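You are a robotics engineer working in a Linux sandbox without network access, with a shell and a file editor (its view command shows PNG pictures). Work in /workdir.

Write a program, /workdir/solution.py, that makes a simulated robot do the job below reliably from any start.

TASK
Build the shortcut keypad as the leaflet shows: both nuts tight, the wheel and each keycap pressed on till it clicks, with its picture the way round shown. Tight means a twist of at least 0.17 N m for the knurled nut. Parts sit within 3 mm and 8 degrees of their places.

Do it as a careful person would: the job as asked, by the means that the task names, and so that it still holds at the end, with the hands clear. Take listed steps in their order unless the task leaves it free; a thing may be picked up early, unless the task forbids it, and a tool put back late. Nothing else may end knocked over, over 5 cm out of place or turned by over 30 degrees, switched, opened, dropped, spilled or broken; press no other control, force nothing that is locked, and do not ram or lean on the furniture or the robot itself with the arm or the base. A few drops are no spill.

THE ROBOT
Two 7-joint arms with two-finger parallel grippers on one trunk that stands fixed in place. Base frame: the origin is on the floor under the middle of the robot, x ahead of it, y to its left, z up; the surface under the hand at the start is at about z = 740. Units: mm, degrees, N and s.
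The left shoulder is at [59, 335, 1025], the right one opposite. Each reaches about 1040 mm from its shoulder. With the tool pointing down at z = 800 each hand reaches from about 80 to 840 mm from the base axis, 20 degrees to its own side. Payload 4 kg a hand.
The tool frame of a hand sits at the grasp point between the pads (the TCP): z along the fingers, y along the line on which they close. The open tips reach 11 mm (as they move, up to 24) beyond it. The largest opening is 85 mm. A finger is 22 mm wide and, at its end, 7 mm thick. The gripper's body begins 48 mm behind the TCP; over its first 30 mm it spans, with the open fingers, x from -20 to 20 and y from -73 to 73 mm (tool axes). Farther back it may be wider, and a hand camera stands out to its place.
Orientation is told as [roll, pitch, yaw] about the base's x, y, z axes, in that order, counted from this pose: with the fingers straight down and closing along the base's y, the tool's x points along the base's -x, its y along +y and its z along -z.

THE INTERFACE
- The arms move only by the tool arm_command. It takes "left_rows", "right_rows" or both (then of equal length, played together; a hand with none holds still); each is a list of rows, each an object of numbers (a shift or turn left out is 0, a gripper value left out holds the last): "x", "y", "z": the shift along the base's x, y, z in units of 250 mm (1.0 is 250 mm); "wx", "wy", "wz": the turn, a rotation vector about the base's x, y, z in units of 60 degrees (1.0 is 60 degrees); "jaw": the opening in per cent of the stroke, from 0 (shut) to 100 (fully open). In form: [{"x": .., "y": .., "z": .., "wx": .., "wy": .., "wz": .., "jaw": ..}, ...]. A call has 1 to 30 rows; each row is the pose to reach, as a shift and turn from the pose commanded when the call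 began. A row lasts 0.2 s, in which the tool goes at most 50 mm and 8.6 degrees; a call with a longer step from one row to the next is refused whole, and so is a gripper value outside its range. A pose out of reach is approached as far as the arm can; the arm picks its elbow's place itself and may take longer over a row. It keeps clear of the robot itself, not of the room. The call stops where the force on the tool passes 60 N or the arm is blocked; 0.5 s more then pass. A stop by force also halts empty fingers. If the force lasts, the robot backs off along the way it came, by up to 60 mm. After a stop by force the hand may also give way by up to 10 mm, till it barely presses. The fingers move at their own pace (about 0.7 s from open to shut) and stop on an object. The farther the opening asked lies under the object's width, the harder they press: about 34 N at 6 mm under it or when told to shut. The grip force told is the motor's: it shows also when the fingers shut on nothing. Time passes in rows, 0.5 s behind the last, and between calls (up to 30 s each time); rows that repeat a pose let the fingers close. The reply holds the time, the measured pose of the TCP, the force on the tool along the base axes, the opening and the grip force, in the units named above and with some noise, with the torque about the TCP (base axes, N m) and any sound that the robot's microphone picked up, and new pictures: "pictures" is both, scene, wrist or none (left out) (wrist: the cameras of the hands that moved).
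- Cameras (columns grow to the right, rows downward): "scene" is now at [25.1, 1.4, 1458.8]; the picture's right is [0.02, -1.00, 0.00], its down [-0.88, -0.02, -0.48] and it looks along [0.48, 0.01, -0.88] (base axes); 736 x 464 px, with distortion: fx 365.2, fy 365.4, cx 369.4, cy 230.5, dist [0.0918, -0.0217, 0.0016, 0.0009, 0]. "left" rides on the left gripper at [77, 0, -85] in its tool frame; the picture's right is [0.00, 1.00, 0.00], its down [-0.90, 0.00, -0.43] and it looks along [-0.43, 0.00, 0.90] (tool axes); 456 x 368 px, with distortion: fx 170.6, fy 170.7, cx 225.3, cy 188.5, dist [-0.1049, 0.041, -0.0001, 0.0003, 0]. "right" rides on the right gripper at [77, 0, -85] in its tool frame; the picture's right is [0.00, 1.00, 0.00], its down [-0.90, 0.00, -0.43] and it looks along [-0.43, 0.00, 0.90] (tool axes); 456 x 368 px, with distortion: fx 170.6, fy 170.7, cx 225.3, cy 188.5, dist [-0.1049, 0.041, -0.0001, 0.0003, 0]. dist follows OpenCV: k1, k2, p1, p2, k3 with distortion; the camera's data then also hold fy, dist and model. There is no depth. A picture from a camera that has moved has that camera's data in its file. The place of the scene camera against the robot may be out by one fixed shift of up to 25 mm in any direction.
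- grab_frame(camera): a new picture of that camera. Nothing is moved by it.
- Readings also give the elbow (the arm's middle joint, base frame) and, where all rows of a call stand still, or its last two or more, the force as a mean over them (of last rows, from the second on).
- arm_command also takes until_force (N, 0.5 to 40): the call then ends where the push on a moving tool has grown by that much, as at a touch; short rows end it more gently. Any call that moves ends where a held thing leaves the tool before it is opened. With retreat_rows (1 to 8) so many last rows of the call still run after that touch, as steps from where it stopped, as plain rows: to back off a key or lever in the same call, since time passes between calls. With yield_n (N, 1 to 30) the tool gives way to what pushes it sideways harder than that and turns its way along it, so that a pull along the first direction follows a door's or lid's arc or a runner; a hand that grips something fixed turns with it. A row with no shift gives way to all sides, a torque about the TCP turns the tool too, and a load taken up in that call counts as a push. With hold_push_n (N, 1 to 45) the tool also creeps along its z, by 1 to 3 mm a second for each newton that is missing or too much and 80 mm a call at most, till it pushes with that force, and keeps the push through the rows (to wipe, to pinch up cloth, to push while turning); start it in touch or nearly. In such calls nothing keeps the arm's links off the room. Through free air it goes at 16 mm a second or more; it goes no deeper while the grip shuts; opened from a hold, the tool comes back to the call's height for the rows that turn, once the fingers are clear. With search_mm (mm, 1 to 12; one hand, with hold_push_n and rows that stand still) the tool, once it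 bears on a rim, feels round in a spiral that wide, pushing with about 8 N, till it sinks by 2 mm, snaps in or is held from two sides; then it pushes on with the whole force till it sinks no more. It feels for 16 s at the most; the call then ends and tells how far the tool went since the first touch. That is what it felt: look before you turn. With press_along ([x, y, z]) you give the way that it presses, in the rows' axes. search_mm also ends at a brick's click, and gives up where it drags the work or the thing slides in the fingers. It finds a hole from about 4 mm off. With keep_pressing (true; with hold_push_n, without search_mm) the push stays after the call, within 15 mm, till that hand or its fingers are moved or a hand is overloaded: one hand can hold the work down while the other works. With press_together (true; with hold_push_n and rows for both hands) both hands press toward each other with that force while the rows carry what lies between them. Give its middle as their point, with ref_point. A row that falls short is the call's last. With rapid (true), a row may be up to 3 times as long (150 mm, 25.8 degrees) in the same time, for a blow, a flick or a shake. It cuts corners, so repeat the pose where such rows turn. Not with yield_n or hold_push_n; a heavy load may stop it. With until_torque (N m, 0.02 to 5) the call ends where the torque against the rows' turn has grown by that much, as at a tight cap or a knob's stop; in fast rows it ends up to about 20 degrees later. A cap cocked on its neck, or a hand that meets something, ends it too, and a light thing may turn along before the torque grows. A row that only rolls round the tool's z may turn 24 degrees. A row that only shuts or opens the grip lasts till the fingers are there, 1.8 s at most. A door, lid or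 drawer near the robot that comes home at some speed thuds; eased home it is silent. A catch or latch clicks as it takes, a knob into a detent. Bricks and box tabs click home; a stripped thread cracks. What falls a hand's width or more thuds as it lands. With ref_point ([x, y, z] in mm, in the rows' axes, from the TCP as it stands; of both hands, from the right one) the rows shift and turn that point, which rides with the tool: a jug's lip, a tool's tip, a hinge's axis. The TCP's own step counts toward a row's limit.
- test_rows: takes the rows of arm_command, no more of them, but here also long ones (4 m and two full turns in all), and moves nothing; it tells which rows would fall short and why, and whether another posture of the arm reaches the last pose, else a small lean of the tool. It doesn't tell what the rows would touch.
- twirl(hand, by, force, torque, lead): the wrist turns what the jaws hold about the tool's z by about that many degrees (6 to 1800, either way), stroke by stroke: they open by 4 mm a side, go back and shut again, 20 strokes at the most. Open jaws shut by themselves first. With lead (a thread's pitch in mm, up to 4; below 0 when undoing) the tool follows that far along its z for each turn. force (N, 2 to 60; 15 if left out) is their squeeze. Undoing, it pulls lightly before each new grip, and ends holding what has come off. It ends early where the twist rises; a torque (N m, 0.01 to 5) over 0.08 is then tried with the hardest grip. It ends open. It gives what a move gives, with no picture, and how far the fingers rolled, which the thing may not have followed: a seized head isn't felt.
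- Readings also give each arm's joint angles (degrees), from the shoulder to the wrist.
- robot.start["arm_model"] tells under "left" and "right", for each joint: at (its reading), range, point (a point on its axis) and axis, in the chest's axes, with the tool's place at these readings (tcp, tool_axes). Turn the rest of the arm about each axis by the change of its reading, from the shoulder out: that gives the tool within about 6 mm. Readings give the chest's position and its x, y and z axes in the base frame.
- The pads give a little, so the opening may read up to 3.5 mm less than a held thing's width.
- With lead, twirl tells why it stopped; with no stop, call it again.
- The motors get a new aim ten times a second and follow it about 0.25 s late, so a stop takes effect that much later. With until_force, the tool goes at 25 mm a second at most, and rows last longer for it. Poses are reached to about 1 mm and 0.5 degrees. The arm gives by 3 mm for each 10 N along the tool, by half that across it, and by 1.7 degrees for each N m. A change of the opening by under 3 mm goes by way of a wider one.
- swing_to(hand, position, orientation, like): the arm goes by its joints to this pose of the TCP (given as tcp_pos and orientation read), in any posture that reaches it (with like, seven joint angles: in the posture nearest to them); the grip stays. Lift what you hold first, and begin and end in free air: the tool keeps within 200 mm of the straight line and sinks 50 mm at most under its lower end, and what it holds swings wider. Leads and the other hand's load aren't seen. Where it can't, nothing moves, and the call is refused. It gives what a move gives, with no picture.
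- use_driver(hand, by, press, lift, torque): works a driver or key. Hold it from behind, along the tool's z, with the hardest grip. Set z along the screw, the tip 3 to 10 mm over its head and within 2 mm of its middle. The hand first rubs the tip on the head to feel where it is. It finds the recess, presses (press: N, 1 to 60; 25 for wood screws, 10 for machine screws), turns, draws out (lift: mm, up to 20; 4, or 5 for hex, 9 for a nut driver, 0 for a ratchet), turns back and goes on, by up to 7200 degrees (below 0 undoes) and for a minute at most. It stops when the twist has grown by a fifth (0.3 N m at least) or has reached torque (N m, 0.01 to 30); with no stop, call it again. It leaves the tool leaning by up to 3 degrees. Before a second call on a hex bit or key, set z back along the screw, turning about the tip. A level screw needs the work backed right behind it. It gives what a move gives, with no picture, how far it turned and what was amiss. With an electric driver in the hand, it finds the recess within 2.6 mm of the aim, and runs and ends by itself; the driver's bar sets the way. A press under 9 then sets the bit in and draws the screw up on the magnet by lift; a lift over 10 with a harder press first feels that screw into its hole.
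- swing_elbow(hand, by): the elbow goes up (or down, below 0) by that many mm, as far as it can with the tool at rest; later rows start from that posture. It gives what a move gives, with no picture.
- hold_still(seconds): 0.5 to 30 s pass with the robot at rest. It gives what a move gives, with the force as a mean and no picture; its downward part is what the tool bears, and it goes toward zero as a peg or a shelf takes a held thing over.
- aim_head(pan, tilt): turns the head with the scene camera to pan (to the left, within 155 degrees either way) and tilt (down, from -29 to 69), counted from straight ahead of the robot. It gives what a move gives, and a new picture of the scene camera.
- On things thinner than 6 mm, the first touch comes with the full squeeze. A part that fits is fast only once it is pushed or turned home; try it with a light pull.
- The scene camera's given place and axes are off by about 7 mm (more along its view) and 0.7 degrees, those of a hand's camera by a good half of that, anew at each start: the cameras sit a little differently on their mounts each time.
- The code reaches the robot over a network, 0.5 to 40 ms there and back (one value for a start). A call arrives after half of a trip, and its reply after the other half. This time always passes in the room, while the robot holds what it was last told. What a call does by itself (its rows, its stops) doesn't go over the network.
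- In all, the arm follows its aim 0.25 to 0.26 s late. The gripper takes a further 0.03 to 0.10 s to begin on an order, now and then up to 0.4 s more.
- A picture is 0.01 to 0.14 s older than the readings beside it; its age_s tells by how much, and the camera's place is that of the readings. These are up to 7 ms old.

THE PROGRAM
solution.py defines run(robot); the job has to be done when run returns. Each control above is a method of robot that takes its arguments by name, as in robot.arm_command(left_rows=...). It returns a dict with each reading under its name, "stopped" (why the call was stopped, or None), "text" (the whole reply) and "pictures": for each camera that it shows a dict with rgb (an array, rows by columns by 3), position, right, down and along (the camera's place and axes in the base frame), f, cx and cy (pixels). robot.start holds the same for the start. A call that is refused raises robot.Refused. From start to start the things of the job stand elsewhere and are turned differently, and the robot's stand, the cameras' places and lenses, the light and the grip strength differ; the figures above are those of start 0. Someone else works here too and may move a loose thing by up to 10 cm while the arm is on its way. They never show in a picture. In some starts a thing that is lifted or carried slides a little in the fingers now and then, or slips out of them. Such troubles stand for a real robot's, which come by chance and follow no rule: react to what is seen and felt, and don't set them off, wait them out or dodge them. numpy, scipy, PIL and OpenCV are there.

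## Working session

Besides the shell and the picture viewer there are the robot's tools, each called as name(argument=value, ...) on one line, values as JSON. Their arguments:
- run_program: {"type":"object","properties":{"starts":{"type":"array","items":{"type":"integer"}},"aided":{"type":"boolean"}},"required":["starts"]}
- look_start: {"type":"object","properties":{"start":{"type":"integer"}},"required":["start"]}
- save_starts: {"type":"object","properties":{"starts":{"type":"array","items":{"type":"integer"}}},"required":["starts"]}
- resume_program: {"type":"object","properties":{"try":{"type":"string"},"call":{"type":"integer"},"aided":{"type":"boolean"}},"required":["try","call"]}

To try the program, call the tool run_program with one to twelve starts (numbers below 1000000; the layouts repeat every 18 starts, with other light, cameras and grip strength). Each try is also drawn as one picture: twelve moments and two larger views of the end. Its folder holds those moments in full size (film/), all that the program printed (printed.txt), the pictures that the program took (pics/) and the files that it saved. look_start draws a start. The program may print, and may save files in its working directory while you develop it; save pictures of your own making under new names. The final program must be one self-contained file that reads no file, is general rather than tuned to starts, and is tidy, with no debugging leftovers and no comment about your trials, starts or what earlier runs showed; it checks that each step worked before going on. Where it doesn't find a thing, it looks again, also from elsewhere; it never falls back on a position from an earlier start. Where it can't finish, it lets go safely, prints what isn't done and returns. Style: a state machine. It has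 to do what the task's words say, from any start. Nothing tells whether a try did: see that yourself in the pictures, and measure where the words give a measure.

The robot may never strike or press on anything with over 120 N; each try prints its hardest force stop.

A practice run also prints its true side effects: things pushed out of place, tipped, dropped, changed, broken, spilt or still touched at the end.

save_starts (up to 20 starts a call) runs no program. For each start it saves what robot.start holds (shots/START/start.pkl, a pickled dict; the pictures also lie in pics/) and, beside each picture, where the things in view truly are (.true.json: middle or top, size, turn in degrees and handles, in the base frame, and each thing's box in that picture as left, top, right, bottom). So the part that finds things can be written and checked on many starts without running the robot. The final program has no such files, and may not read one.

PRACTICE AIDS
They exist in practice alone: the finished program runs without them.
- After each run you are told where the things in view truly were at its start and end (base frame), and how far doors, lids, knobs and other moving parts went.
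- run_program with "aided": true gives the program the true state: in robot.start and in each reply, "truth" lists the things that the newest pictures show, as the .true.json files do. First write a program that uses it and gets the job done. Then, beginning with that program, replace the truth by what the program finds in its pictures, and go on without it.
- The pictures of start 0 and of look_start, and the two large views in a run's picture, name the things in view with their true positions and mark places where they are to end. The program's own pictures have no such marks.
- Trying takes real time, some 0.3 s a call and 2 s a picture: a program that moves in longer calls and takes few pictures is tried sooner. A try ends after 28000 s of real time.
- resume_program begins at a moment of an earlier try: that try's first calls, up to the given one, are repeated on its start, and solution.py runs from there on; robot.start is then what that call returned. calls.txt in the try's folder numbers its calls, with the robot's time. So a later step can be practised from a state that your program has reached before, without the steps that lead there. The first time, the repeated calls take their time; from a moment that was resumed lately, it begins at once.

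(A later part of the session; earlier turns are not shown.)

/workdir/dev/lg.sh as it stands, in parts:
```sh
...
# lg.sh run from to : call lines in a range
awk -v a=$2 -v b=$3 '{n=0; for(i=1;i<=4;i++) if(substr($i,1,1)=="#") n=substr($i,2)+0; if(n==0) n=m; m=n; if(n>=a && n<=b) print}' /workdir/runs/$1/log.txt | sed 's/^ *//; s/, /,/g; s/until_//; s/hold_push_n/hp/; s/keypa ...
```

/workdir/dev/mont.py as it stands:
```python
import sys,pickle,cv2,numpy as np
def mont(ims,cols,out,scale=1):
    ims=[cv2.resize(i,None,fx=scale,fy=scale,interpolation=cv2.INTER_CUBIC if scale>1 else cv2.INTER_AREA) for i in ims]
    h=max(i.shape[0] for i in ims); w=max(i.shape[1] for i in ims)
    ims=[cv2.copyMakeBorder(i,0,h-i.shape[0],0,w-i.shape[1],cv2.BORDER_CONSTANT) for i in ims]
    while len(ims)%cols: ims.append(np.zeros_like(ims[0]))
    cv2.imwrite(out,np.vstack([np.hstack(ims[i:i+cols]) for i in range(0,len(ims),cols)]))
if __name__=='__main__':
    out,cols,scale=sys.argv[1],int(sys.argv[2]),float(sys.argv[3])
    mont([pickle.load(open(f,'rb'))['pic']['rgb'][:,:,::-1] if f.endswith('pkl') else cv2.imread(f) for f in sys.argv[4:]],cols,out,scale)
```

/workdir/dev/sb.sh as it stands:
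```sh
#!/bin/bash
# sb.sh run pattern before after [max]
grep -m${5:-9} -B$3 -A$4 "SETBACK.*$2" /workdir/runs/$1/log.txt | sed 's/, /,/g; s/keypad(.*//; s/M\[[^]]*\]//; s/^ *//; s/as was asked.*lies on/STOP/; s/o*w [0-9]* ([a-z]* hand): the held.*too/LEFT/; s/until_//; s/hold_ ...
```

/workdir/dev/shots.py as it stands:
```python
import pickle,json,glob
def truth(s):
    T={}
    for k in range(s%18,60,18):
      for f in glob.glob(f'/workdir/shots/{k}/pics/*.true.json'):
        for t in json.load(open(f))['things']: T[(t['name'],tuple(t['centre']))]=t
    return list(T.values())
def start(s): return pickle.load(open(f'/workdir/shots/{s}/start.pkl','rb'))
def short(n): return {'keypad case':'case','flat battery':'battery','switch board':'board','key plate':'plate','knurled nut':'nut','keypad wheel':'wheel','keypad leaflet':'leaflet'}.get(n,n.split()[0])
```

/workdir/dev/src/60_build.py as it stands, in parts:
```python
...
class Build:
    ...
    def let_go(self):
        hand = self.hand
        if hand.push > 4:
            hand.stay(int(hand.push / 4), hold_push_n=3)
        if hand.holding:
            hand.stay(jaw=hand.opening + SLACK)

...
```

```bash
cd /workdir/runs; for r in 027_*; do echo == $r; grep -n "CARRY.*wheel" $r/log.txt | tail -1 | cut -d: -f1 | while read n; do sed -n "$((n+1)),$((n+12))p" $r/log.txt | sed 's/, /,/g; s/keypad(.*//; s/M\[[^]]*\]//; s/^ *//; s/as was asked.*lies on/STOP/; s/until_//; s/hold_push_n/hp/; s/  */ /g' | cut -c1-150 | awk '/^PRESS/{exit}{print}'; done; done
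```

```text
== 027_start10
#552 t936 r n3 -> 468.0 49.8 80.5 y-93.4 w21.7 F[-0.6,-0.2,-1.1] | wheel [ 0. 0.2 -19.5] y23 tilt0 g29
#553 t937 r n1 force=3 -> 468.4 50.3 75.7 y-93.4 w21.7 F[1.0,0.0,0.4] | wheel [ -0.4 -0.3 -19.7] y23 tilt0 g29
#554 t940 r n9 force=2 -> 468.3 50.1 67.6 y-93.4 w21.7 F[0.6,0.0,1.5] STOP | wheel [ -0.3 -0.1 -19.6] y23 tilt0 g29
INSERT done=13 #554 t940 wheel right turn=330 part(361.9 -156.9 0.0 y0.0) 
#555 t942 r n8 hp=14 -> 468.6 50.9 58.4 y-93.4 w21.7 F[-2.3,-0.5,14.1] ['heard: snap'] | wheel [ 0.4 0.1 -19.4] y23 tilt0 g29
#556 t943 r n3 hp=3 -> 468.6 50.9 58.5 y-93.4 w21.7 F[-0.1,3.1,2.7] | wheel [ 0.4 0.1 -19.5] y23 tilt0 g28
#557 t944 r n1 jaw=31 -> 468.6 49.9 57.5 y-93.4 w30.8 F[0.7,0.5,0.3] 
== 027_start2
#573 t974 r n3 -> 448.6 32.2 80.7 y-90.3 w22.0 F[0.7,-0.1,0.3] | wheel [ 0.4 -0.2 -18.7] y-177 tilt0 g44
#574 t974 r n1 force=3 -> 448.0 32.1 74.6 y-90.3 w22.0 F[-0.4,0.1,0.1] | wheel [ 0. -1.1 -18.6] y-177 tilt0 g44
#575 t977 r n9 force=2 -> 448.4 32.2 65.4 y-90.3 w22.0 F[0.7,0.1,0.5] | wheel [ -0.4 -0.2 -18.4] y-177 tilt0 g44
INSERT done=13 #575 t977 wheel right turn=270 part(433.0 -53.0 0.0 y0.0) 
#576 t979 r n8 hp=14 -> 448.6 32.7 57.7 y-90.3 w22.0 F[-2.6,-2.9,12.8] ['heard: snap'] | wheel [ 0.4 -0.7 -18.7] y-177 tilt0 g44
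#577 t980 r n3 hp=3 -> 448.6 32.7 57.7 y-90.3 w22.0 F[-1.1,-0.2,2.4] | wheel [ 0.4 -0.7 -18.7] y-177 tilt0 g44
#578 t981 r n1 jaw=31 -> 448.5 32.7 56.5 y-90.3 w30.9 F[0.5,-0.2,-0.6] 
== 027_start3
#555 t954 r n3 -> 259.1 17.1 80.8 y-82.6 w21.2 F[-0.9,-0.1,0.1] | wheel [ -0.1 -0.1 -19.8] y-67 tilt1 g37
#556 t954 r n1 force=3 -> 259.8 17.6 76.0 y-83.1 w21.2 F[0.0,-0.1,0.9] | wheel [ 0.2 -0.6 -20. ] y-68 tilt0 g36
#557 t957 r n10 force=2 -> 259.7 16.7 67.9 y-82.6 w21.2 F[0.2,0.6,-0.9] | wheel [ 0.3 -0.7 -19.9] y-67 tilt0 g37
INSERT done=13 #557 t957 wheel right turn=330 part(506.2 -35.0 0.0 y0.0) 
#558 t959 r n8 hp=14 -> 259.5 16.7 58.9 y-82.6 w21.2 F[-2.5,-2.2,14.8] ['heard: snap'] | wheel [ 0.5 -0.7 -19.9] y-67 tilt0 g37
#559 t960 r n3 hp=3 -> 259.5 16.7 58.9 y-82.6 w21.2 F[-0.5,0.3,3.2] | wheel [ 0.5 -0.7 -19.9] y-67 tilt0 g36
#560 t961 r n1 jaw=30 -> 259.4 16.7 58.0 y-82.6 w30.4 F[0.6,0.0,-0.2] 
== 027_start9
#652 t1095 r n3 -> 455.4 47.2 79.6 y-135.8 w22.1 F[0.3,-0.1,0.6] | wheel [ 0.6 -0.2 -18.6] y-46 tilt0 g35
#653 t1096 r n1 force=3 -> 455.3 47.5 75.1 y-136.3 w22.1 F[0.2,-0.1,-0.7] | wheel [ -0.3 0.5 -18.1] y-47 tilt0 g35
#654 t1099 r n10 force=2 -> 452.9 46.8 65.6 y-135.8 w22.1 F[-0.3,0.1,0.6] | wheel [ 0.1 0.2 -18.6] y-46 tilt0 g35
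INSERT done=13 #654 t1099 wheel right turn=300 part(452.2 -248.2 0.0 y0.0) 
#655 t1101 r n8 hp=14 -> 453.1 46.4 57.3 y-135.8 w22.1 F[-4.5,-3.6,14.0] ['heard: snap'] | wheel [ -0.1 0.6 -18.3] y-46 tilt0 g35
#656 t1102 r n3 hp=3 -> 453.1 46.4 57.3 y-135.8 w22.1 F[-0.8,-0.5,2.0] | wheel [ -0.1 0.6 -18.3] y-46 tilt0 g34
#657 t1103 r n1 jaw=31 -> 453.1 46.6 56.4 y-135.8 w30.7 F[-0.7,0.8,-0.2] 
```

View /workdir/runs/027_start9/film.png

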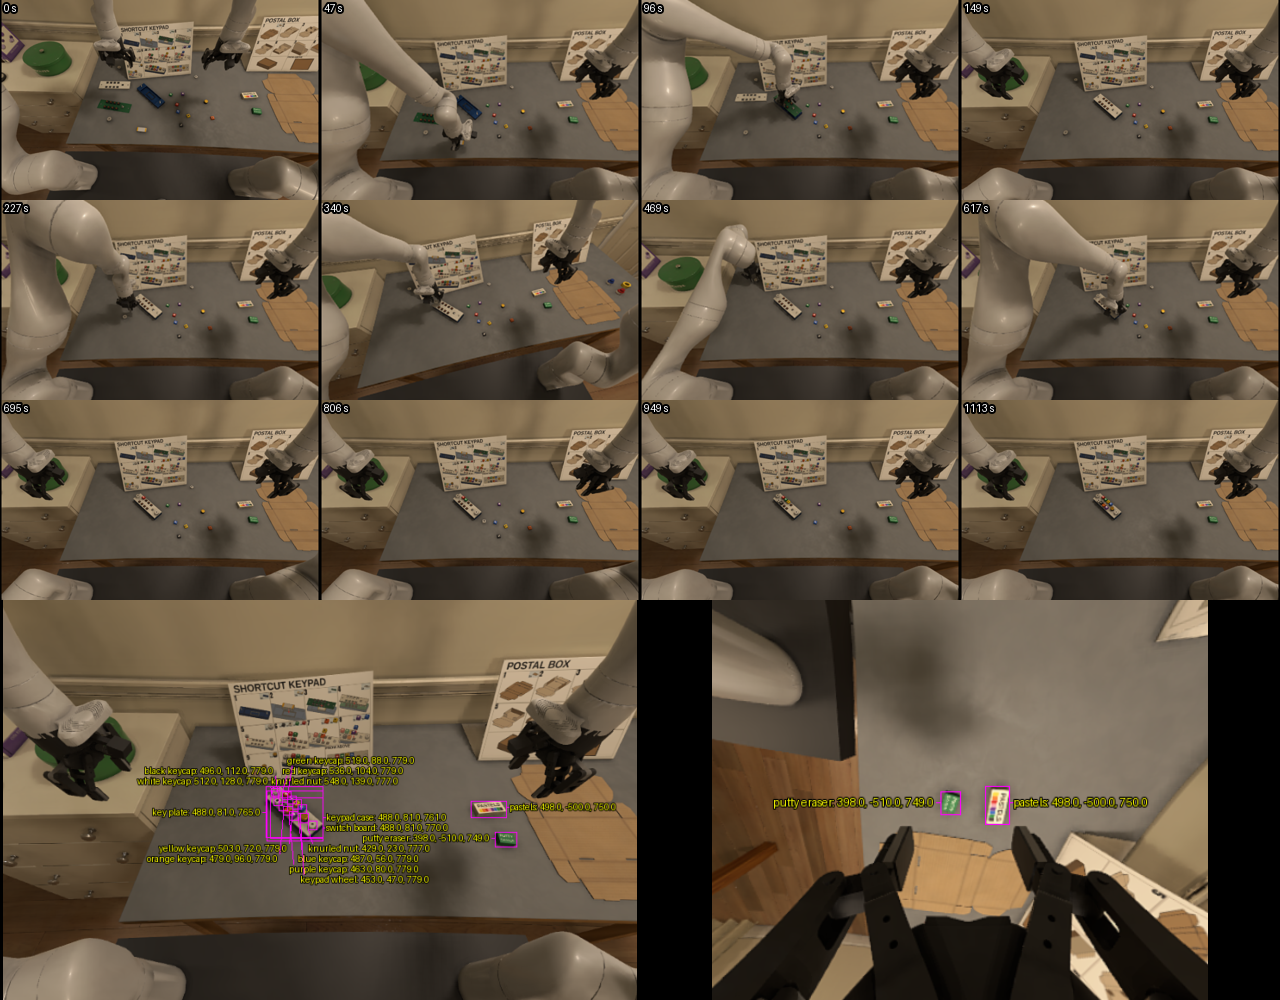

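run_program(starts=[22,23,24,31,32,33,34,35], aided=true)

```text
start 22: the program ran to its end; ended at 424 s after 263 calls; force stops 0; side effects: none; picture: runs/028_start22/film.png
truly, at the start (base frame, mm): keypad case middle [508.0, -63.0, 761.0], turned 153.0 degrees; flat battery middle [338.0, -31.0, 746.0], turned 50.0 degrees; switch board middle [289.0, 129.0, 751.0], turned 89.0 degrees; key plate middle [459.0, 164.0, 744.0], turned -84.0 degrees; knurled nut middle [263.0, 283.0, 748.0], turned 54.0 degrees; knurled nut middle [359.0, 167.0, 748.0], turned 55.0 degrees; red keycap middle [506.0, -273.0, 746.0], turned 99.0 degrees; green keycap middle [444.0, -220.0, 746.0], turned -142.0 degrees; yellow keycap middle [381.0, 58.0, 746.0], turned 81.0 degrees; blue keycap middle [318.0, -265.0, 746.0], turned 115.0 degrees; white keycap middle [581.0, -240.0, 746.0], turned 82.0 degrees; black keycap middle [510.0, -370.0, 746.0], turned 120.0 degrees; orange keycap middle [558.0, 36.0, 746.0], turned -139.0 degrees; purple keycap middle [543.0, -411.0, 746.0], turned -51.0 degrees; keypad wheel middle [366.0, -135.0, 748.0], turned 85.0 degrees; keypad leaflet middle [758.0, -76.0, 873.0], turned -89.0 degrees
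truly, at the end (base frame, mm): keypad case middle [508.0, -63.0, 761.0], turned 153.0 degrees; switch board middle [508.0, -63.0, 770.0], turned 153.0 degrees; key plate middle [509.0, -63.0, 765.0], turned 153.0 degrees; knurled nut middle [263.0, 283.0, 748.0], turned 54.0 degrees; knurled nut middle [359.0, 167.0, 748.0], turned 55.0 degrees; red keycap middle [506.0, -273.0, 746.0], turned 99.0 degrees; green keycap middle [444.0, -220.0, 746.0], turned -142.0 degrees; yellow keycap middle [381.0, 58.0, 746.0], turned 81.0 degrees; blue keycap middle [318.0, -265.0, 746.0], turned 115.0 degrees; white keycap middle [581.0, -240.0, 746.0], turned 82.0 degrees; black keycap middle [510.0, -370.0, 746.0], turned 120.0 degrees; orange keycap middle [558.0, 36.0, 746.0], turned -139.0 degrees; purple keycap middle [543.0, -411.0, 746.0], turned -51.0 degrees; keypad wheel middle [366.0, -135.0, 748.0], turned 85.0 degrees; lid middle [650.0, 570.0, 908.0], turned -95.0 degrees; putty eraser middle [398.0, -610.0, 749.0], turned -98.0 degrees
setback: the fingers met something on their way to the nut
setback: the fingers met something on their way to the nut
setback: the fingers met something on their way to the nut
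setback: the fingers met something on their way to the nut
setback: the fingers met something on their way to the nut
setback: the fingers met something on their way to the nut
setback: the fingers met something on their way to the nut
setback: the fingers met something on their way to the nut
setback: the fingers met something on their way to the nut
setback: the fingers met something on their way to the nut
setback: the fingers met something on their way to the nut
setback: the fingers met something on their way to the nut
not done: nut, nut, red keycap, green keycap, white keycap, black keycap, yellow keycap, orange keycap, blue keycap, purple keycap, wheel

start 23: the program ran to its end; ended at 1263 s after 791 calls; force stops 0; side effects: none; picture: runs/028_start23/film.png
truly, at the start (base frame, mm): keypad case middle [534.0, -7.0, 761.0], turned 95.0 degrees; flat battery middle [371.0, 92.0, 746.0], turned -134.0 degrees; switch board middle [429.0, 254.0, 751.0], turned -166.0 degrees; key plate middle [627.0, 251.0, 744.0], turned 68.0 degrees; knurled nut middle [340.0, 163.0, 748.0], turned 120.0 degrees; knurled nut middle [523.0, 142.0, 748.0], turned 131.0 degrees; red keycap middle [550.0, -221.0, 746.0], turned -173.0 degrees; green keycap middle [663.0, -402.0, 746.0], turned 79.0 degrees; yellow keycap middle [687.0, -54.0, 746.0], turned -125.0 degrees; blue keycap middle [518.0, -266.0, 746.0], turned -8.0 degrees; white keycap middle [447.0, 6.0, 746.0], turned 153.0 degrees; black keycap middle [591.0, -211.0, 746.0], turned 106.0 degrees; orange keycap middle [634.0, -13.0, 746.0], turned -69.0 degrees; purple keycap middle [467.0, -81.0, 746.0], turned -121.0 degrees; keypad wheel middle [541.0, -164.0, 748.0], turned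 86.0 degrees; keypad leaflet middle [827.0, 31.0, 873.0], turned -87.0 degrees
truly, at the end (base frame, mm): keypad case middle [533.0, -6.0, 761.0], turned 95.0 degrees; switch board middle [533.0, -6.0, 770.0], turned -85.0 degrees; key plate middle [533.0, -6.0, 765.0], turned -85.0 degrees; knurled nut middle [526.0, 76.0, 777.0], turned 59.0 degrees; knurled nut middle [540.0, -89.0, 777.0], turned 24.0 degrees; red keycap middle [546.0, 45.0, 779.0], turned -85.0 degrees; green keycap middle [669.0, -297.0, 749.0], turned 92.0 degrees; yellow keycap middle [687.0, -54.0, 746.0], turned -125.0 degrees; blue keycap middle [518.0, -266.0, 746.0], turned -8.0 degrees; white keycap middle [447.0, 6.0, 746.0], turned 153.0 degrees; black keycap middle [591.0, -211.0, 746.0], turned 106.0 degrees; orange keycap middle [634.0, -13.0, 746.0], turned -69.0 degrees; purple keycap middle [467.0, -81.0, 746.0], turned -121.0 degrees; keypad wheel middle [541.0, -164.0, 748.0], turned 86.0 degrees; putty eraser middle [498.0, -610.0, 749.0], turned -98.0 degrees; pastels middle [598.0, -600.0, 750.0], turned -84.0 degrees
setback: the plate does not go in
setback: the part slipped out of the fingers
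setback: the part slipped out of the fingers
setback: the green keycap is not found
setback: the green keycap is not found
setback: the green keycap is not found
setback: the green keycap is not found
setback: the green keycap is not found
not done: green keycap, white keycap, black keycap, yellow keycap, orange keycap, blue keycap, purple keycap, wheel

start 24: the program ran to its end; ended at 997 s after 588 calls; force stops 0; side effects: none; picture: runs/028_start24/film.png
truly, at the start (base frame, mm): keypad case middle [632.0, -215.0, 761.0], turned -108.0 degrees; flat battery middle [510.0, 116.0, 746.0], turned 137.0 degrees; switch board middle [438.0, 311.0, 751.0], turned 93.0 degrees; key plate middle [547.0, 276.0, 744.0], turned -87.0 degrees; knurled nut middle [390.0, 56.0, 748.0], turned 148.0 degrees; knurled nut middle [288.0, 105.0, 748.0], turned 179.0 degrees; red keycap middle [442.0, 0.0, 746.0], turned -31.0 degrees; green keycap middle [335.0, -97.0, 746.0], turned -19.0 degrees; yellow keycap middle [512.0, 55.0, 746.0], turned 170.0 degrees; blue keycap middle [512.0, -120.0, 746.0], turned -112.0 degrees; white keycap middle [283.0, 29.0, 746.0], turned 116.0 degrees; black keycap middle [334.0, 31.0, 746.0], turned -173.0 degrees; orange keycap middle [495.0, -193.0, 746.0], turned -111.0 degrees; purple keycap middle [423.0, -183.0, 746.0], turned -2.0 degrees; keypad wheel middle [571.0, 116.0, 748.0], turned -167.0 degrees; putty eraser middle [448.0, -460.0, 749.0], turned -98.0 degrees
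truly, at the end (base frame, mm): keypad case middle [504.0, -50.0, 761.0], turned -150.0 degrees; switch board middle [503.0, -50.0, 770.0], turned 30.0 degrees; key plate middle [503.0, -50.0, 765.0], turned 30.0 degrees; knurled nut middle [432.0, -91.0, 777.0], turned 129.0 degrees; knurled nut middle [576.0, -8.0, 777.0], turned 142.0 degrees; red keycap middle [451.0, -60.0, 779.0], turned 30.0 degrees; green keycap middle [471.0, -49.0, 779.0], turned 30.0 degrees; yellow keycap middle [491.0, -37.0, 779.0], turned 30.0 degrees; blue keycap middle [511.0, -25.0, 779.0], turned 30.0 degrees; white keycap middle [469.0, -90.0, 779.0], turned 30.0 degrees; black keycap middle [488.0, -78.0, 779.0], turned 31.0 degrees; orange keycap middle [508.0, -66.0, 779.0], turned 30.0 degrees; purple keycap middle [528.0, -55.0, 779.0], turned 30.0 degrees; keypad wheel middle [545.0, -25.0, 779.0], turned 164.0 degrees; putty eraser middle [448.0, -460.0, 749.0], turned -98.0 degrees; pastels middle [548.0, -450.0, 750.0], turned -84.0 degrees
setback: the fingers did not close on the nut
the keypad is built

start 31: the program ran to its end; ended at 1051 s after 605 calls; force stops 0; side effects: none; picture: runs/028_start31/film.png
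truly, at the start (base frame, mm): keypad case middle [434.0, 40.0, 761.0], turned 109.0 degrees; flat battery middle [317.0, 64.0, 746.0], turned -68.0 degrees; switch board middle [415.0, 252.0, 751.0], turned 94.0 degrees; key plate middle [542.0, 281.0, 744.0], turned -96.0 degrees; knurled nut middle [605.0, 29.0, 748.0], turned 75.0 degrees; knurled nut middle [556.0, 62.0, 748.0], turned 118.0 degrees; red keycap middle [557.0, -30.0, 746.0], turned 162.0 degrees; green keycap middle [335.0, -138.0, 746.0], turned 77.0 degrees; yellow keycap middle [388.0, -230.0, 746.0], turned -23.0 degrees; blue keycap middle [608.0, -239.0, 746.0], turned -146.0 degrees; white keycap middle [437.0, -350.0, 746.0], turned -36.0 degrees; black keycap middle [403.0, -114.0, 746.0], turned 151.0 degrees; orange keycap middle [448.0, -259.0, 746.0], turned 156.0 degrees; purple keycap middle [280.0, -201.0, 746.0], turned 47.0 degrees; keypad wheel middle [652.0, -181.0, 748.0], turned 72.0 degrees; keypad leaflet middle [743.0, 81.0, 873.0], turned -88.0 degrees
truly, at the end (base frame, mm): keypad case middle [436.0, 40.0, 761.0], turned 106.0 degrees; switch board middle [436.0, 41.0, 770.0], turned 106.0 degrees; key plate middle [436.0, 41.0, 765.0], turned 106.0 degrees; knurled nut middle [413.0, 120.0, 777.0], turned 160.0 degrees; knurled nut middle [458.0, -39.0, 777.0], turned 165.0 degrees; red keycap middle [433.0, -12.0, 779.0], turned 105.0 degrees; green keycap middle [427.0, 10.0, 779.0], turned 105.0 degrees; yellow keycap middle [421.0, 32.0, 779.0], turned 106.0 degrees; blue keycap middle [415.0, 54.0, 779.0], turned 105.0 degrees; white keycap middle [466.0, -3.0, 779.0], turned 106.0 degrees; black keycap middle [460.0, 19.0, 779.0], turned 105.0 degrees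; orange keycap middle [454.0, 41.0, 779.0], turned 105.0 degrees; purple keycap middle [447.0, 63.0, 779.0], turned 107.0 degrees; keypad wheel middle [423.0, 88.0, 779.0], turned -60.0 degrees; putty eraser middle [398.0, -560.0, 749.0], turned -98.0 degrees; pastels middle [498.0, -550.0, 750.0], turned -84.0 degrees
setback: the part slipped out of the fingers
setback: the part slipped out of the fingers
setback: the part slipped out of the fingers
setback: the fingers did not close on the green keycap
the keypad is built

start 32: the program ran to its end; ended at 1000 s after 567 calls; force stops 0; side effects: none; picture: runs/028_start32/film.png
truly, at the start (base frame, mm): keypad case middle [473.0, -37.0, 761.0], turned -18.0 degrees; flat battery middle [443.0, 165.0, 746.0], turned -127.0 degrees; switch board middle [368.0, 331.0, 751.0], turned 2.0 degrees; key plate middle [565.0, 243.0, 744.0], turned 82.0 degrees; knurled nut middle [650.0, 79.0, 748.0], turned 6.0 degrees; knurled nut middle [384.0, -152.0, 748.0], turned 111.0 degrees; red keycap middle [290.0, -78.0, 746.0], turned 14.0 degrees; green keycap middle [427.0, -211.0, 746.0], turned -47.0 degrees; yellow keycap middle [370.0, 82.0, 746.0], turned -69.0 degrees; blue keycap middle [492.0, 97.0, 746.0], turned 104.0 degrees; white keycap middle [449.0, -260.0, 746.0], turned -39.0 degrees; black keycap middle [570.0, -322.0, 746.0], turned -177.0 degrees; orange keycap middle [480.0, -131.0, 746.0], turned 29.0 degrees; purple keycap middle [592.0, 114.0, 746.0], turned 154.0 degrees; keypad wheel middle [543.0, -178.0, 748.0], turned -172.0 degrees; keypad leaflet middle [788.0, -60.0, 873.0], turned -88.0 degrees
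truly, at the end (base frame, mm): keypad case middle [472.0, -38.0, 761.0], turned -19.0 degrees; switch board middle [473.0, -39.0, 770.0], turned 161.0 degrees; key plate middle [472.0, -38.0, 765.0], turned 161.0 degrees; knurled nut middle [551.0, -66.0, 777.0], turned 155.0 degrees; knurled nut middle [394.0, -11.0, 777.0], turned -53.0 degrees; red keycap middle [514.0, -71.0, 779.0], turned 161.0 degrees; green keycap middle [492.0, -63.0, 779.0], turned 161.0 degrees; yellow keycap middle [471.0, -56.0, 779.0], turned 161.0 degrees; blue keycap middle [449.0, -48.0, 779.0], turned 161.0 degrees; white keycap middle [525.0, -39.0, 779.0], turned 161.0 degrees; black keycap middle [504.0, -31.0, 779.0], turned 161.0 degrees; orange keycap middle [482.0, -24.0, 779.0], turned 161.0 degrees; purple keycap middle [460.0, -16.0, 779.0], turned 161.0 degrees; keypad wheel middle [426.0, -22.0, 779.0], turned -129.0 degrees; putty eraser middle [448.0, -560.0, 749.0], turned -98.0 degrees; pastels middle [548.0, -550.0, 750.0], turned -84.0 degrees
the keypad is built

start 33: the program ran to its end; ended at 1044 s after 619 calls; force stops 0; side effects: none; picture: runs/028_start33/film.png
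truly, at the start (base frame, mm): keypad case middle [431.0, -19.0, 761.0], turned -90.0 degrees; flat battery middle [331.0, 304.0, 746.0], turned 70.0 degrees; switch board middle [456.0, 205.0, 751.0], turned -85.0 degrees; key plate middle [550.0, 73.0, 744.0], turned 91.0 degrees; knurled nut middle [283.0, -53.0, 748.0], turned -176.0 degrees; knurled nut middle [349.0, -123.0, 748.0], turned 61.0 degrees; red keycap middle [428.0, -238.0, 746.0], turned 78.0 degrees; green keycap middle [392.0, -163.0, 746.0], turned 79.0 degrees; yellow keycap middle [370.0, 44.0, 746.0], turned 53.0 degrees; blue keycap middle [397.0, -290.0, 746.0], turned -92.0 degrees; white keycap middle [562.0, -290.0, 746.0], turned 47.0 degrees; black keycap middle [514.0, -119.0, 746.0], turned 169.0 degrees; orange keycap middle [457.0, -176.0, 746.0], turned 12.0 degrees; purple keycap middle [308.0, 5.0, 746.0], turned 106.0 degrees; keypad wheel middle [350.0, -10.0, 748.0], turned -76.0 degrees; pastels middle [498.0, -600.0, 750.0], turned -84.0 degrees
truly, at the end (base frame, mm): keypad case middle [432.0, -18.0, 761.0], turned -90.0 degrees; switch board middle [432.0, -18.0, 770.0], turned -90.0 degrees; key plate middle [432.0, -18.0, 765.0], turned -90.0 degrees; knurled nut middle [432.0, -101.0, 777.0], turned 133.0 degrees; knurled nut middle [432.0, 65.0, 777.0], turned 12.0 degrees; red keycap middle [450.0, 32.0, 779.0], turned -90.0 degrees; green keycap middle [449.0, 9.0, 779.0], turned -90.0 degrees; yellow keycap middle [449.0, -14.0, 779.0], turned -90.0 degrees; blue keycap middle [449.0, -37.0, 779.0], turned -90.0 degrees; white keycap middle [416.0, 32.0, 779.0], turned -90.0 degrees; black keycap middle [415.0, 9.0, 779.0], turned -90.0 degrees; orange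 keycap middle [415.0, -14.0, 779.0], turned -90.0 degrees; purple keycap middle [415.0, -37.0, 779.0], turned -90.0 degrees; keypad wheel middle [432.0, -67.0, 779.0], turned -136.0 degrees; lid middle [650.0, 570.0, 908.0], turned -95.0 degrees; putty eraser middle [398.0, -610.0, 749.0], turned -98.0 degrees
setback: the fingers did not close on the board
setback: the part slipped out of the fingers
setback: the part slipped out of the fingers
the keypad is built

start 34: the program ran to its end; ended at 925 s after 533 calls; force stops 0; side effects: none; picture: runs/028_start34/film.png
truly, at the start (base frame, mm): keypad case middle [446.0, 49.0, 761.0], turned -91.0 degrees; flat battery middle [364.0, -10.0, 746.0], turned 52.0 degrees; switch board middle [396.0, 277.0, 751.0], turned -112.0 degrees; key plate middle [567.0, 323.0, 744.0], turned -75.0 degrees; knurled nut middle [262.0, 153.0, 748.0], turned -132.0 degrees; knurled nut middle [255.0, 207.0, 748.0], turned -27.0 degrees; red keycap middle [348.0, -98.0, 746.0], turned -47.0 degrees; green keycap middle [395.0, -78.0, 746.0], turned -176.0 degrees; yellow keycap middle [422.0, -277.0, 746.0], turned -8.0 degrees; blue keycap middle [326.0, -236.0, 746.0], turned -2.0 degrees; white keycap middle [321.0, 55.0, 746.0], turned 26.0 degrees; black keycap middle [509.0, 32.0, 746.0], turned 14.0 degrees; orange keycap middle [560.0, -137.0, 746.0], turned 87.0 degrees; purple keycap middle [271.0, 49.0, 746.0], turned -135.0 degrees; keypad wheel middle [509.0, -152.0, 748.0], turned 164.0 degrees; keypad leaflet middle [742.0, 113.0, 873.0], turned -90.0 degrees
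truly, at the end (base frame, mm): keypad case middle [447.0, 48.0, 761.0], turned -91.0 degrees; switch board middle [447.0, 47.0, 770.0], turned -91.0 degrees; key plate middle [447.0, 48.0, 765.0], turned -91.0 degrees; knurled nut middle [448.0, 130.0, 777.0], turned 175.0 degrees; knurled nut middle [445.0, -35.0, 777.0], turned -80.0 degrees; red keycap middle [465.0, 97.0, 779.0], turned -91.0 degrees; green keycap middle [464.0, 74.0, 779.0], turned -91.0 degrees; yellow keycap middle [422.0, -277.0, 746.0], turned -8.0 degrees; blue keycap middle [326.0, -236.0, 746.0], turned -2.0 degrees; white keycap middle [321.0, 55.0, 746.0], turned 26.0 degrees; black keycap middle [509.0, 32.0, 746.0], turned 14.0 degrees; orange keycap middle [560.0, -137.0, 746.0], turned 87.0 degrees; purple keycap middle [271.0, 49.0, 746.0], turned -135.0 degrees; keypad wheel middle [509.0, -152.0, 748.0], turned 164.0 degrees; putty eraser middle [398.0, -510.0, 749.0], turned -98.0 degrees; pastels middle [498.0, -500.0, 750.0], turned -84.0 degrees
setback: the fingers met something on their way to the white keycap
setback: the fingers met something on their way to the white keycap
setback: the fingers met something on their way to the white keycap
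setback: the fingers met something on their way to the white keycap
setback: the fingers met something on their way to the white keycap
setback: the fingers met something on their way to the white keycap
setback: the fingers met something on their way to the white keycap
setback: the fingers met something on their way to the white keycap
setback: the fingers met something on their way to the white keycap
setback: the fingers met something on their way to the white keycap
setback: the fingers met something on their way to the white keycap
not done: white keycap, black keycap, yellow keycap, orange keycap, blue keycap, purple keycap, wheel

start 35: the program ran to its end; ended at 989 s after 569 calls; force stops 0; side effects: none; picture: runs/028_start35/film.png
truly, at the start (base frame, mm): keypad case middle [490.0, -117.0, 761.0], turned -4.0 degrees; flat battery middle [437.0, 103.0, 746.0], turned 38.0 degrees; switch board middle [467.0, 262.0, 751.0], turned -75.0 degrees; key plate middle [657.0, 281.0, 744.0], turned -74.0 degrees; knurled nut middle [377.0, 192.0, 748.0], turned 150.0 degrees; knurled nut middle [652.0, 126.0, 748.0], turned 27.0 degrees; red keycap middle [574.0, -303.0, 746.0], turned -163.0 degrees; green keycap middle [417.0, -190.0, 746.0], turned -176.0 degrees; yellow keycap middle [526.0, 60.0, 746.0], turned 122.0 degrees; blue keycap middle [558.0, -198.0, 746.0], turned 53.0 degrees; white keycap middle [682.0, -275.0, 746.0], turned 35.0 degrees; black keycap middle [707.0, -63.0, 746.0], turned -135.0 degrees; orange keycap middle [480.0, -227.0, 746.0], turned -75.0 degrees; purple keycap middle [422.0, -298.0, 746.0], turned 166.0 degrees; keypad wheel middle [579.0, 86.0, 748.0], turned -29.0 degrees; keypad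 leaflet middle [860.0, -1.0, 873.0], turned -89.0 degrees
truly, at the end (base frame, mm): keypad case middle [490.0, -120.0, 761.0], turned -5.0 degrees; switch board middle [489.0, -120.0, 770.0], turned 175.0 degrees; key plate middle [489.0, -120.0, 765.0], turned 175.0 degrees; knurled nut middle [573.0, -128.0, 777.0], turned -85.0 degrees; knurled nut middle [407.0, -112.0, 777.0], turned -91.0 degrees; red keycap middle [537.0, -142.0, 779.0], turned 175.0 degrees; green keycap middle [515.0, -139.0, 779.0], turned 175.0 degrees; yellow keycap middle [492.0, -137.0, 779.0], turned 174.0 degrees; blue keycap middle [469.0, -135.0, 779.0], turned 175.0 degrees; white keycap middle [541.0, -108.0, 779.0], turned 175.0 degrees; black keycap middle [518.0, -106.0, 779.0], turned 175.0 degrees; orange keycap middle [495.0, -103.0, 779.0], turned 174.0 degrees; purple keycap middle [472.0, -101.0, 779.0], turned 175.0 degrees; keypad wheel middle [441.0, -115.0, 779.0], turned 115.0 degrees; putty eraser middle [498.0, -560.0, 749.0], turned -98.0 degrees; pastels middle [598.0, -550.0, 750.0], turned -84.0 degrees
the keypad is built
```

```bash
cd /workdir/dev; ./sb.sh 028_start22 "met something" 9 1 2; echo; ./sb.sh 028_start34 "met something" 9 1 2
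```

```text
#98 t171 l n1 -> 309.3 278.3 95.1 y0.0 w70.7 F[0.0,0.0,-0.1] 
SEARCH done=3 #99 t171 nut left turn=180 part(263.1 282.5 0.0 y0.0) 
#100 t173 l n2 jaw=32 -> 262.4 279.6 93.3 y-0.1 w30.9 F[0.3,-0.1,0.3] 
#101 t173 l n1 -> 263.0 280.0 93.3 y-0.1 w30.9 F[0.3,0.2,0.7] 
AIM done=3 #102 t173 nut left turn=0 part(263.1 282.8 0.0 y0.0) 
#103 t177 l n1 -> 264.1 280.4 79.4 y0.0 w30.9 F[0.2,-0.5,-1.0] 
#104 t178 l n2 force=3 -> 264.1 280.7 79.7 y0.0 w30.9 F[-0.4,0.6,0.5] 
#105 t180 l n30 force=3 -> 266.3 281.3 70.7 y0.0 w30.9 F[0.8,-0.1,-0.3] 
#106 t182 l n30 force=3 -> 267.6 280.8 61.8 y0.0 w30.9 F[0.6,0.5,0.3] 
SETBACK the fingers met something on their way to the nut
GRASP done=3 #106 t182 nut left turn=0 part(263.1 282.8 0.0 y0.0) 
--
#112 t193 l n1 -> 307.4 281.8 115.3 y-0.2 w70.3 F[-0.4,1.2,-0.4] 
SEARCH done=3 #113 t193 nut left turn=0 part(263.1 283.0 0.0 y0.0) 
#114 t195 l n3 jaw=32 -> 262.9 283.6 90.0 y0.2 w31.3 F[-1.0,0.6,0.7] 
#115 t196 l n1 -> 263.7 283.4 90.2 y0.2 w31.3 F[0.2,0.2,0.0] 
AIM done=3 #116 t196 nut left turn=0 part(263.2 282.8 0.0 y0.0) 
#117 t198 l n1 -> 265.2 282.4 77.5 y-0.1 w31.4 F[-0.2,0.6,0.5] 
#118 t199 l n2 force=3 -> 265.2 282.5 77.7 y-0.1 w31.4 F[0.3,0.3,0.3] 
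#119 t200 l n30 force=3 -> 266.4 282.4 69.3 y-0.2 w31.4 F[0.1,0.8,0.8] 
#120 t202 l n30 force=3 -> 268.0 282.3 62.0 y-0.2 w31.1 F[-0.6,0.4,0.3] 
SETBACK the fingers met something on their way to the nut
GRASP done=3 #120 t202 nut left turn=0 part(263.2 282.8 0.0 y0.0) 

SEARCH done=7 #363 t679 white keycap right turn=180 part(491.0 -528.3 0.0 y96.0) 
#364 t683 r n9 jaw=27 -> 491.6 -528.9 92.8 y-84.0 w26.8 F[0.6,0.0,0.7] 
#365 t683 r n1 -> 491.4 -528.6 91.8 y-83.8 w26.8 F[0.3,0.2,1.1] 
AIM done=7 #366 t683 white keycap right turn=180 part(492.6 -533.8 0.0 y-85.5) 
#367 t685 r n2 jaw=27 -> 492.4 -532.9 91.8 y-85.5 w26.8 F[0.5,0.2,0.3] 
#368 t686 r n1 -> 492.4 -532.6 91.7 y-85.4 w26.8 F[0.3,0.1,-0.9] 
AIM done=7 #369 t686 white keycap right turn=0 part(492.8 -533.6 0.0 y-84.0) 
#370 t687 r n1 -> 492.8 -532.6 74.7 y-84.4 w26.8 F[-0.8,-0.8,0.2] 
#371 t689 r n2 force=3 -> 493.1 -533.7 43.7 y-84.0 w26.8 F[0.1,0.5,0.8] STOP 
SETBACK the fingers met something on their way to the white keycap
GRASP done=7 #371 t689 white keycap right turn=0 part(492.8 -533.6 0.0 y-84.0) 
--
SEARCH done=7 #378 t700 white keycap right turn=0 part(491.3 -528.3 0.0 y97.5) 
#379 t704 r n9 jaw=27 -> 491.5 -528.8 90.5 y-82.3 w27.9 F[-0.1,0.8,-0.5] 
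#380 t705 r n1 -> 491.0 -529.3 90.9 y-82.6 w27.9 F[0.3,-0.3,-0.2] 
AIM done=7 #381 t705 white keycap right turn=180 part(492.9 -533.9 0.0 y-85.5) 
#382 t707 r n2 jaw=27 -> 493.4 -534.0 91.4 y-85.4 w27.9 F[0.5,1.0,0.4] 
#383 t708 r n1 -> 493.3 -533.8 91.3 y-85.3 w27.9 F[0.7,0.6,-0.2] 
AIM done=7 #384 t708 white keycap right turn=0 part(492.5 -533.9 0.0 y-85.5) 
#385 t709 r n1 -> 492.3 -534.1 76.6 y-85.8 w27.9 F[-0.2,-1.1,1.0] 
#386 t712 r n2 force=3 -> 492.0 -533.3 43.7 y-85.3 w27.1 F[-0.6,-0.4,1.4] STOP 
SETBACK the fingers met something on their way to the white keycap
GRASP done=7 #386 t712 white keycap right turn=0 part(492.5 -533.9 0.0 y-85.5) 
```

```bash
cd /workdir/dev; ./sb.sh 028_start23 "slipped" 6 3 2; echo; ./sb.sh 028_start31 "" 4 1 4
```

```text
LAY_DOWN done=2 #106 t183 plate left turn=180 part(626.3 251.6 0.0 y68.0) 
SETBACK the plate does not go in
RETRY done=2 #106 t183 plate left turn=180 part(626.3 251.6 0.0 y68.0) 
#107 t184 l n1 -> 532.8 -6.6 45.2 y95.0 w57.8 F[-1.5,0.3,3.6] | board [ 0.2 -0.4 -15.2] y-85 tilt0 g42
#108 t186 l n4 -> 533.5 -6.1 73.1 y95.0 w57.8 F[-0.4,0.2,-1.2] | plate [ -0.5 0.1 -20.1] y-85 tilt0 g43
#109 t189 l n27 -> 580.7 172.7 48.7 y151.3 w0.1 F[-0.8,0.7,0.2] LEFT | plate [ -7.7 -2.7 -44.7] y-36 tilt0 g24
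SETBACK the part slipped out of the fingers
RECOVER done=2 #109 t189 plate left turn=180 part(626.3 251.6 0.0 y68.0) 
#110 t190 l n1 -> 580.5 172.8 48.3 y151.3 w0.1 F[0.6,0.3,-0.1] | plate [ -7.5 -2.8 -44.3] y-36 tilt0 g35
RECOVER done=2 #110 t190 plate left turn=180 part(626.3 251.6 0.0 y68.0) 
--
#379 t712 r n2 force=3 -> 661.8 -401.4 29.8 y-101.8 w27.2 F[0.0,-0.1,-0.7] 
#380 t714 r n4 force=3 -> 662.7 -401.3 25.5 y-101.3 w27.2 F[-0.1,0.5,0.1] 
#381 t715 r n1 jaw=0 -> 662.9 -401.5 25.8 y-101.3 w17.9 F[0.4,0.2,-0.4] | green [ 0.1 0.5 -19.8] y79 tilt0 g42
GRASP done=6 #381 t715 green keycap right turn=180 part(662.7 -401.7 0.0 y78.5) 
#382 t716 r n4 -> 663.3 -401.8 54.3 y-101.3 w17.9 F[0.3,-1.3,0.2] | green [ 0.7 0.8 -19.3] y79 tilt0 g43
#383 t719 r n30 -> 675.9 -229.6 53.7 y-95.8 w0.0 F[0.2,-0.5,-0.3] 11 (right hand): the held thing left the too | green [ -6.9 -67.4 -44.7] y92 tilt90 
SETBACK the part slipped out of the fingers
CARRY done=6 #383 t719 green keycap right turn=180 part(662.7 -401.7 0.0 y78.5) 
#384 t720 r n1 -> 675.8 -229.9 53.5 y-95.8 w0.0 F[-0.2,0.3,-0.2] | green [ -6.8 -67.1 -44.5] y92 tilt90 g34
RECOVER done=6 #384 t720 green keycap right turn=180 part(662.7 -401.7 0.0 y78.5) 

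GRASP done=2 #76 t127 plate left turn=0 part(541.7 280.8 0.0 y-96.5) 
#77 t128 l n4 -> 540.9 279.8 49.9 y-96.7 w58.0 F[0.0,-0.1,-1.2] | plate [ 0.1 0.2 -16.9] y-96 tilt0 g44
#78 t134 l n24 -> 492.5 108.4 47.8 y108.6 w58.0 F[0.8,0.9,0.0] | plate [ -0.5 -0.4 -19.8] y109 tilt0 g43
#79 t134 l n1 -> 493.4 107.7 52.9 y108.6 w0.2 F[-1.0,-0.2,0.5] LEFT | plate [ -1.4 0.3 -48.9] y108 tilt0 g26
SETBACK the part slipped out of the fingers
CARRY done=2 #79 t134 plate left turn=0 part(541.7 280.8 0.0 y-96.5) 
--
#89 t155 l n4 force=3 -> 491.4 107.7 20.5 y107.8 w67.2 F[-0.3,-0.2,-0.2] 
#90 t156 l n1 jaw=0 -> 491.8 108.2 21.0 y107.7 w57.9 F[-0.4,-0.1,6.3] | plate [ 0.2 -0.2 -17. ] y108 tilt0 g44
GRASP done=2 #90 t156 plate left turn=0 part(491.9 107.9 0.0 y107.8) 
#91 t158 l n4 -> 491.9 108.0 48.3 y107.7 w57.9 F[-0.2,0.5,0.5] 
SETBACK the part slipped out of the fingers
CARRY done=2 #91 t158 plate left turn=0 part(491.9 107.9 0.0 y107.8) 
#92 t159 l n1 -> 491.7 108.8 47.6 y107.7 w0.0 F[-0.3,0.1,0.3] LEFT | plate [ 1.3 -0.8 -43.6] y107 tilt0 g31
SETBACK the part slipped out of the fingers
RECOVER done=2 #92 t159 plate left turn=0 part(491.9 107.9 0.0 y107.8) 
--
#370 t692 r n5 force=3 -> 333.7 -137.3 28.8 y-104.0 w26.9 F[-0.4,1.5,1.0] 
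#371 t693 r n2 force=3 -> 335.5 -137.5 28.1 y-104.0 w26.9 F[-0.2,-1.1,0.0] 
#372 t694 r n1 jaw=0 -> 335.5 -137.5 28.1 y-104.0 w0.3 F[-0.7,0.5,-0.6] | black [ 67.5 23.5 -22.1] y151 tilt0 g35
#373 t695 r n1 jaw=27 -> 335.5 -137.5 28.1 y-104.0 w26.7 F[0.0,0.1,-0.8] 
SETBACK the fingers did not close on the green keycap
GRASP done=6 #373 t695 green keycap right turn=180 part(335.1 -138.0 0.0 y76.0) 
```

```bash
cd /workdir/runs; for r in 02[4-8]_*; do grep -B1 "SETBACK the part slipped" $r/log.txt | grep '^ *#' | sed "s/^ */$r /; s/F\[.*\] M\[[^]]*\]//; s/(.* hand).*too/LEFT/" | cut -c1-170; done; grep -n "^10[3-6]\b" -A3 028_start22/calls.txt | cut -c1-400 | head -20
```

```text
025_start7 #67 t128 l n11 -> 477.2 -96.1 88.9 y0.6 w0.1  w 11 LEFT  | board [  0.8  41.1 -70.9] y-176 tilt15 g18
025_start8 #58 t112 l n3 -> 507.1 336.7 92.8 y87.8 w0.1  ow 3 LEFT  | board [  3.9   3.3 -81.8] y89 tilt0 g30
025_start8 #162 t254 l n5 -> 477.0 35.8 93.1 y8.9 w0.2  ow 5 LEFT  | case [-47.   32.2 -72.1] y5 tilt0 g30
025_start9 #53 t95 l n4 -> 455.1 173.8 94.3 y46.1 w0.0  ow 4 LEFT  | case [ 31.9 -95.8 -73.3] y46 tilt0 g28
025_start9 #71 t120 l n5 -> 523.2 64.3 93.8 y48.4 w0.0  ow 5 LEFT  | board [-23.2  28.7 -49.8] y-127 tilt9 g28
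026_start7 #370 t708 r n2 -> 467.1 -224.3 78.1 y178.9 w0.3  w 2 LEFT  | red [ 20.9  24.3 -39.1] y179 tilt0 g19
026_start7 #432 t805 r n30 -> 663.9 -86.7 54.8 y-103.0 w0.0   24 LEFT  | white [  1.1  -3.3 -48.8] y-68 tilt0 g18
026_start8 #68 t131 l n30 -> 344.4 177.2 54.1 y121.6 w0.0  w 23 LEFT  | battery [  0.6   0.8 -48.1] y82 tilt0 g31
026_start8 #146 t258 l n26 -> 436.3 332.3 48.2 y64.6 w0.0  w 16 LEFT  | plate [  1.7   2.7 -44.2] y101 tilt0 g27
027_start9 #146 t227 l n28 -> 451.7 171.6 54.6 y178.0 w0.1  w 12 LEFT  | nut [-33.7  33.4 -46.6] y-117 tilt0 g25
027_start9 #409 t717 r n30 -> 567.8 -5.1 53.3 y38.4 w0.0   28 LEFT  | green [ 10.2 -80.9 -47.3] y177 tilt0 g29
028_start23 #109 t189 l n27 -> 580.7 172.7 48.7 y151.3 w0.1  w 14 LEFT  | plate [ -7.7  -2.7 -44.7] y-36 tilt0 g24
028_start23 #383 t719 r n30 -> 675.9 -229.6 53.7 y-95.8 w0.0   11 LEFT  | green [ -6.9 -67.4 -44.7] y92 tilt90 g33
028_start31 #79 t134 l n1 -> 493.4 107.7 52.9 y108.6 w0.2  ow 1 LEFT  | plate [ -1.4   0.3 -48.9] y108 tilt0 g26
028_start31 #91 t158 l n4 -> 491.9 108.0 48.3 y107.7 w57.9    
028_start31 #92 t159 l n1 -> 491.7 108.8 47.6 y107.7 w0.0  ow 1 LEFT  | plate [  1.3  -0.8 -43.6] y107 tilt0 g31
028_start33 #367 t671 r n30 -> 511.5 -166.0 52.6 y-106.7 w0.2  w 7 LEFT  | black [  2.5  47.  -46.6] y169 tilt0 g25
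028_start33 #469 t833 l n24 -> 365.5 118.0 52.5 y104.8 w0.0  w 12 LEFT  | yellow [ -0.5  -2.  -46.5] y50 tilt0 g24
103:103 177.2 s arm_command
104:104 177.9 s arm_command
105:105 179.8 s arm_command
106:106 181.9 s arm_command
107-107 182.6 s arm_command
108-108 183.5 s arm_command
109-109 187.0 s arm_command
```

```bash
cd /workdir/dev; cat data.py; grep -v '^ *#' ../runs/028_start34/log.txt | grep "done=7" | head -12 | cut -c1-120; ls ../runs/028_start34/ | head -100 | tr '\n' ' '
```

```text
import sys,glob,pickle,warnings
sys.path.insert(0,'/workdir/dev')
from mont import mont
exec(''.join(open(f).read() for f in sorted(glob.glob('/workdir/dev/src/*.py'))))
np.set_printoptions(precision=2,suppress=True,linewidth=200)
from shots import short
def things(tr): return [(short(t['name']),frame(*t['centre'][:2],t['foot_top_z'][0]-740,t['yaw'])) for t in tr]
def camera_told(pic):
    u,_,v=np.linalg.svd(np.c_[pic['right'],pic['down'],pic['along']]); m=frame(*(np.array(pic['position'])-[0,0,740])); m[:3,:3]=u@v; return m
def loadv(f,mount=None):
    q=pickle.load(open(f,'rb'))
    if 'pose' in q:
        v=View(q['pic'],q['pose']@(q.get('mount',MOUNT) if mount is None else mount[q['side']]),[(q['pose'],hand_blocks(q['opening']))])
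    else: v=View(q['pic'],camera_told(q['pic']))
    v.q=q; v.things=things(q.get('truth') or []); v.f=f
    return v
def nearest(v,k):
    c=[p for n,p in v.things if n==k]
    return min(c,key=lambda p:apart(p,v.q['pose']@frame(-30))) if c else None
def bgr(a): return np.ascontiguousarray(a.clip(0,255).astype(np.uint8)[:,:,::-1])
def up(a): return a[::-1,::-1]
RUNS=sorted(glob.glob('/workdir/runs/01[12]_start*'),key=lambda s:int(s.split('start')[1]))
KINDS={k.name.split()[0]:k for k in [CASE,BATTERY,BOARD,PLATE,NUT,WHEEL]+CAPS}
def draw(v,kind,pose,sc=3,pad=14):
    im=cv2.resize(bgr(v.rgb),None,fx=sc,fy=sc,interpolation=cv2.INTER_CUBIC)
    P=Edges(v,kind,pose,1.5).points if kind.rims else box_rim(0,0,15,15,12.6)[:,:3]
    uv=v.pixels(moved(pose,P))
    for p in uv: cv2.circle(im,tuple(int(round(a)) for a in (p+.5)*sc-.5),1,(0,0,255),-1)
    lo=np.maximum((uv.min(0)-pad)*sc,0).astype(int); hi=((uv.max(0)+pad)*sc).astype(int)
    return im[lo[1]:hi[1],lo[0]:hi[0]]
CHECK done=7 #343 t632 green keycap left turn=180 part(395.0 -77.8 0.0 y-176.0) keypad(446.9 47.4 0.0 y-91.1) cpu0.8
SURVEY done=7 #345 t636 green keycap left turn=180 part(395.0 -77.8 0.0 y-176.0) keypad(446.9 47.4 0.0 y-91.1) cpu1.0
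CHOOSE done=7 #345 t636 white keycap left turn=180 partNone keypad(446.9 47.4 0.0 y-91.1) cpu0.0
SEARCH done=7 #345 t636 white keycap right turn=180 partNone keypad(446.9 47.4 0.0 y-91.1) cpu0.0
CALIBRATE done=7 #357 t660 white keycap right turn=180 partNone keypad(446.9 47.4 0.0 y-91.1) cpu8.7
SURVEY done=7 #359 t670 white keycap right turn=180 partNone keypad(446.9 47.4 0.0 y-91.1) cpu1.0
SURVEY done=7 #360 t672 white keycap right turn=180 partNone keypad(446.9 47.4 0.0 y-91.1) cpu1.0
CHOOSE done=7 #360 t672 white keycap right turn=180 partNone keypad(446.9 47.4 0.0 y-91.1) cpu0.0
SEARCH done=7 #363 t679 white keycap right turn=180 part(491.0 -528.3 0.0 y96.0) keypad(446.9 47.4 0.0 y-91.1) cpu0.6
AIM done=7 #366 t683 white keycap right turn=180 part(492.6 -533.8 0.0 y-85.5) keypad(446.9 47.4 0.0 y-91.1) cpu0.5
AIM done=7 #369 t686 white keycap right turn=0 part(492.8 -533.6 0.0 y-84.0) keypad(446.9 47.4 0.0 y-91.1) cpu0.5
GRASP done=7 #371 t689 white keycap right turn=0 part(492.8 -533.6 0.0 y-84.0) keypad(446.9 47.4 0.0 y-91.1) cpu0.0
b000.pkl b015.pkl b017.pkl b045.pkl b072.pkl b097.pkl b192.pkl b287.pkl b315.pkl b343.pkl b357.pkl b359.pkl b372.pkl b387.pkl b402.pkl b417.pkl b435.pkl b456.pkl b471.pkl b486.pkl b501.pkl b516.pkl calls.txt film film.png log.txt miss.txt pics printed.txt s003.pkl s017.pkl s018.pkl s047.pkl s074.pkl s099.pkl s194.pkl s289.pkl s317.pkl s345.pkl s359.pkl s360.pkl s375.pkl s390.pkl s405.pkl s420.pkl s438.pkl s459.pkl s474.pkl s489.pkl s504.pkl s519.pkl solution.py v006_calibrate.pkl v009_calibrate.pkl v012_calibrate.pkl v015_calibrate.pkl v021_aim.pkl v024_aim.pkl v033_carry.pkl v045_check.pkl v050_aim.pkl v053_aim.pkl v062_carry.pkl v072_check.pkl v077_aim.pkl v086_carry.pkl v097_check.pkl v102_search.pkl v105_aim.pkl v114_carry.pkl v192_check.pkl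 v197_search.pkl v200_aim.pkl v209_carry.pkl v287_check.pkl v292_search.pkl v295_aim.pkl v304_carry.pkl v315_check.pkl v320_search.pkl v323_aim.pkl v332_carry.pkl v343_check.pkl v348_calibrate.pkl v351_calibrate.pkl v354_calibrate.pkl v357_calibrate.pkl v363_search.pkl v366_aim.pkl v369_aim.pkl v378_search.pkl v381_aim.pkl v384_aim.pkl v393_search.pkl v396_aim.pkl v399_aim.pkl v408_search.pkl v411_aim.pkl v414_aim.pkl v423_search.pkl 
```

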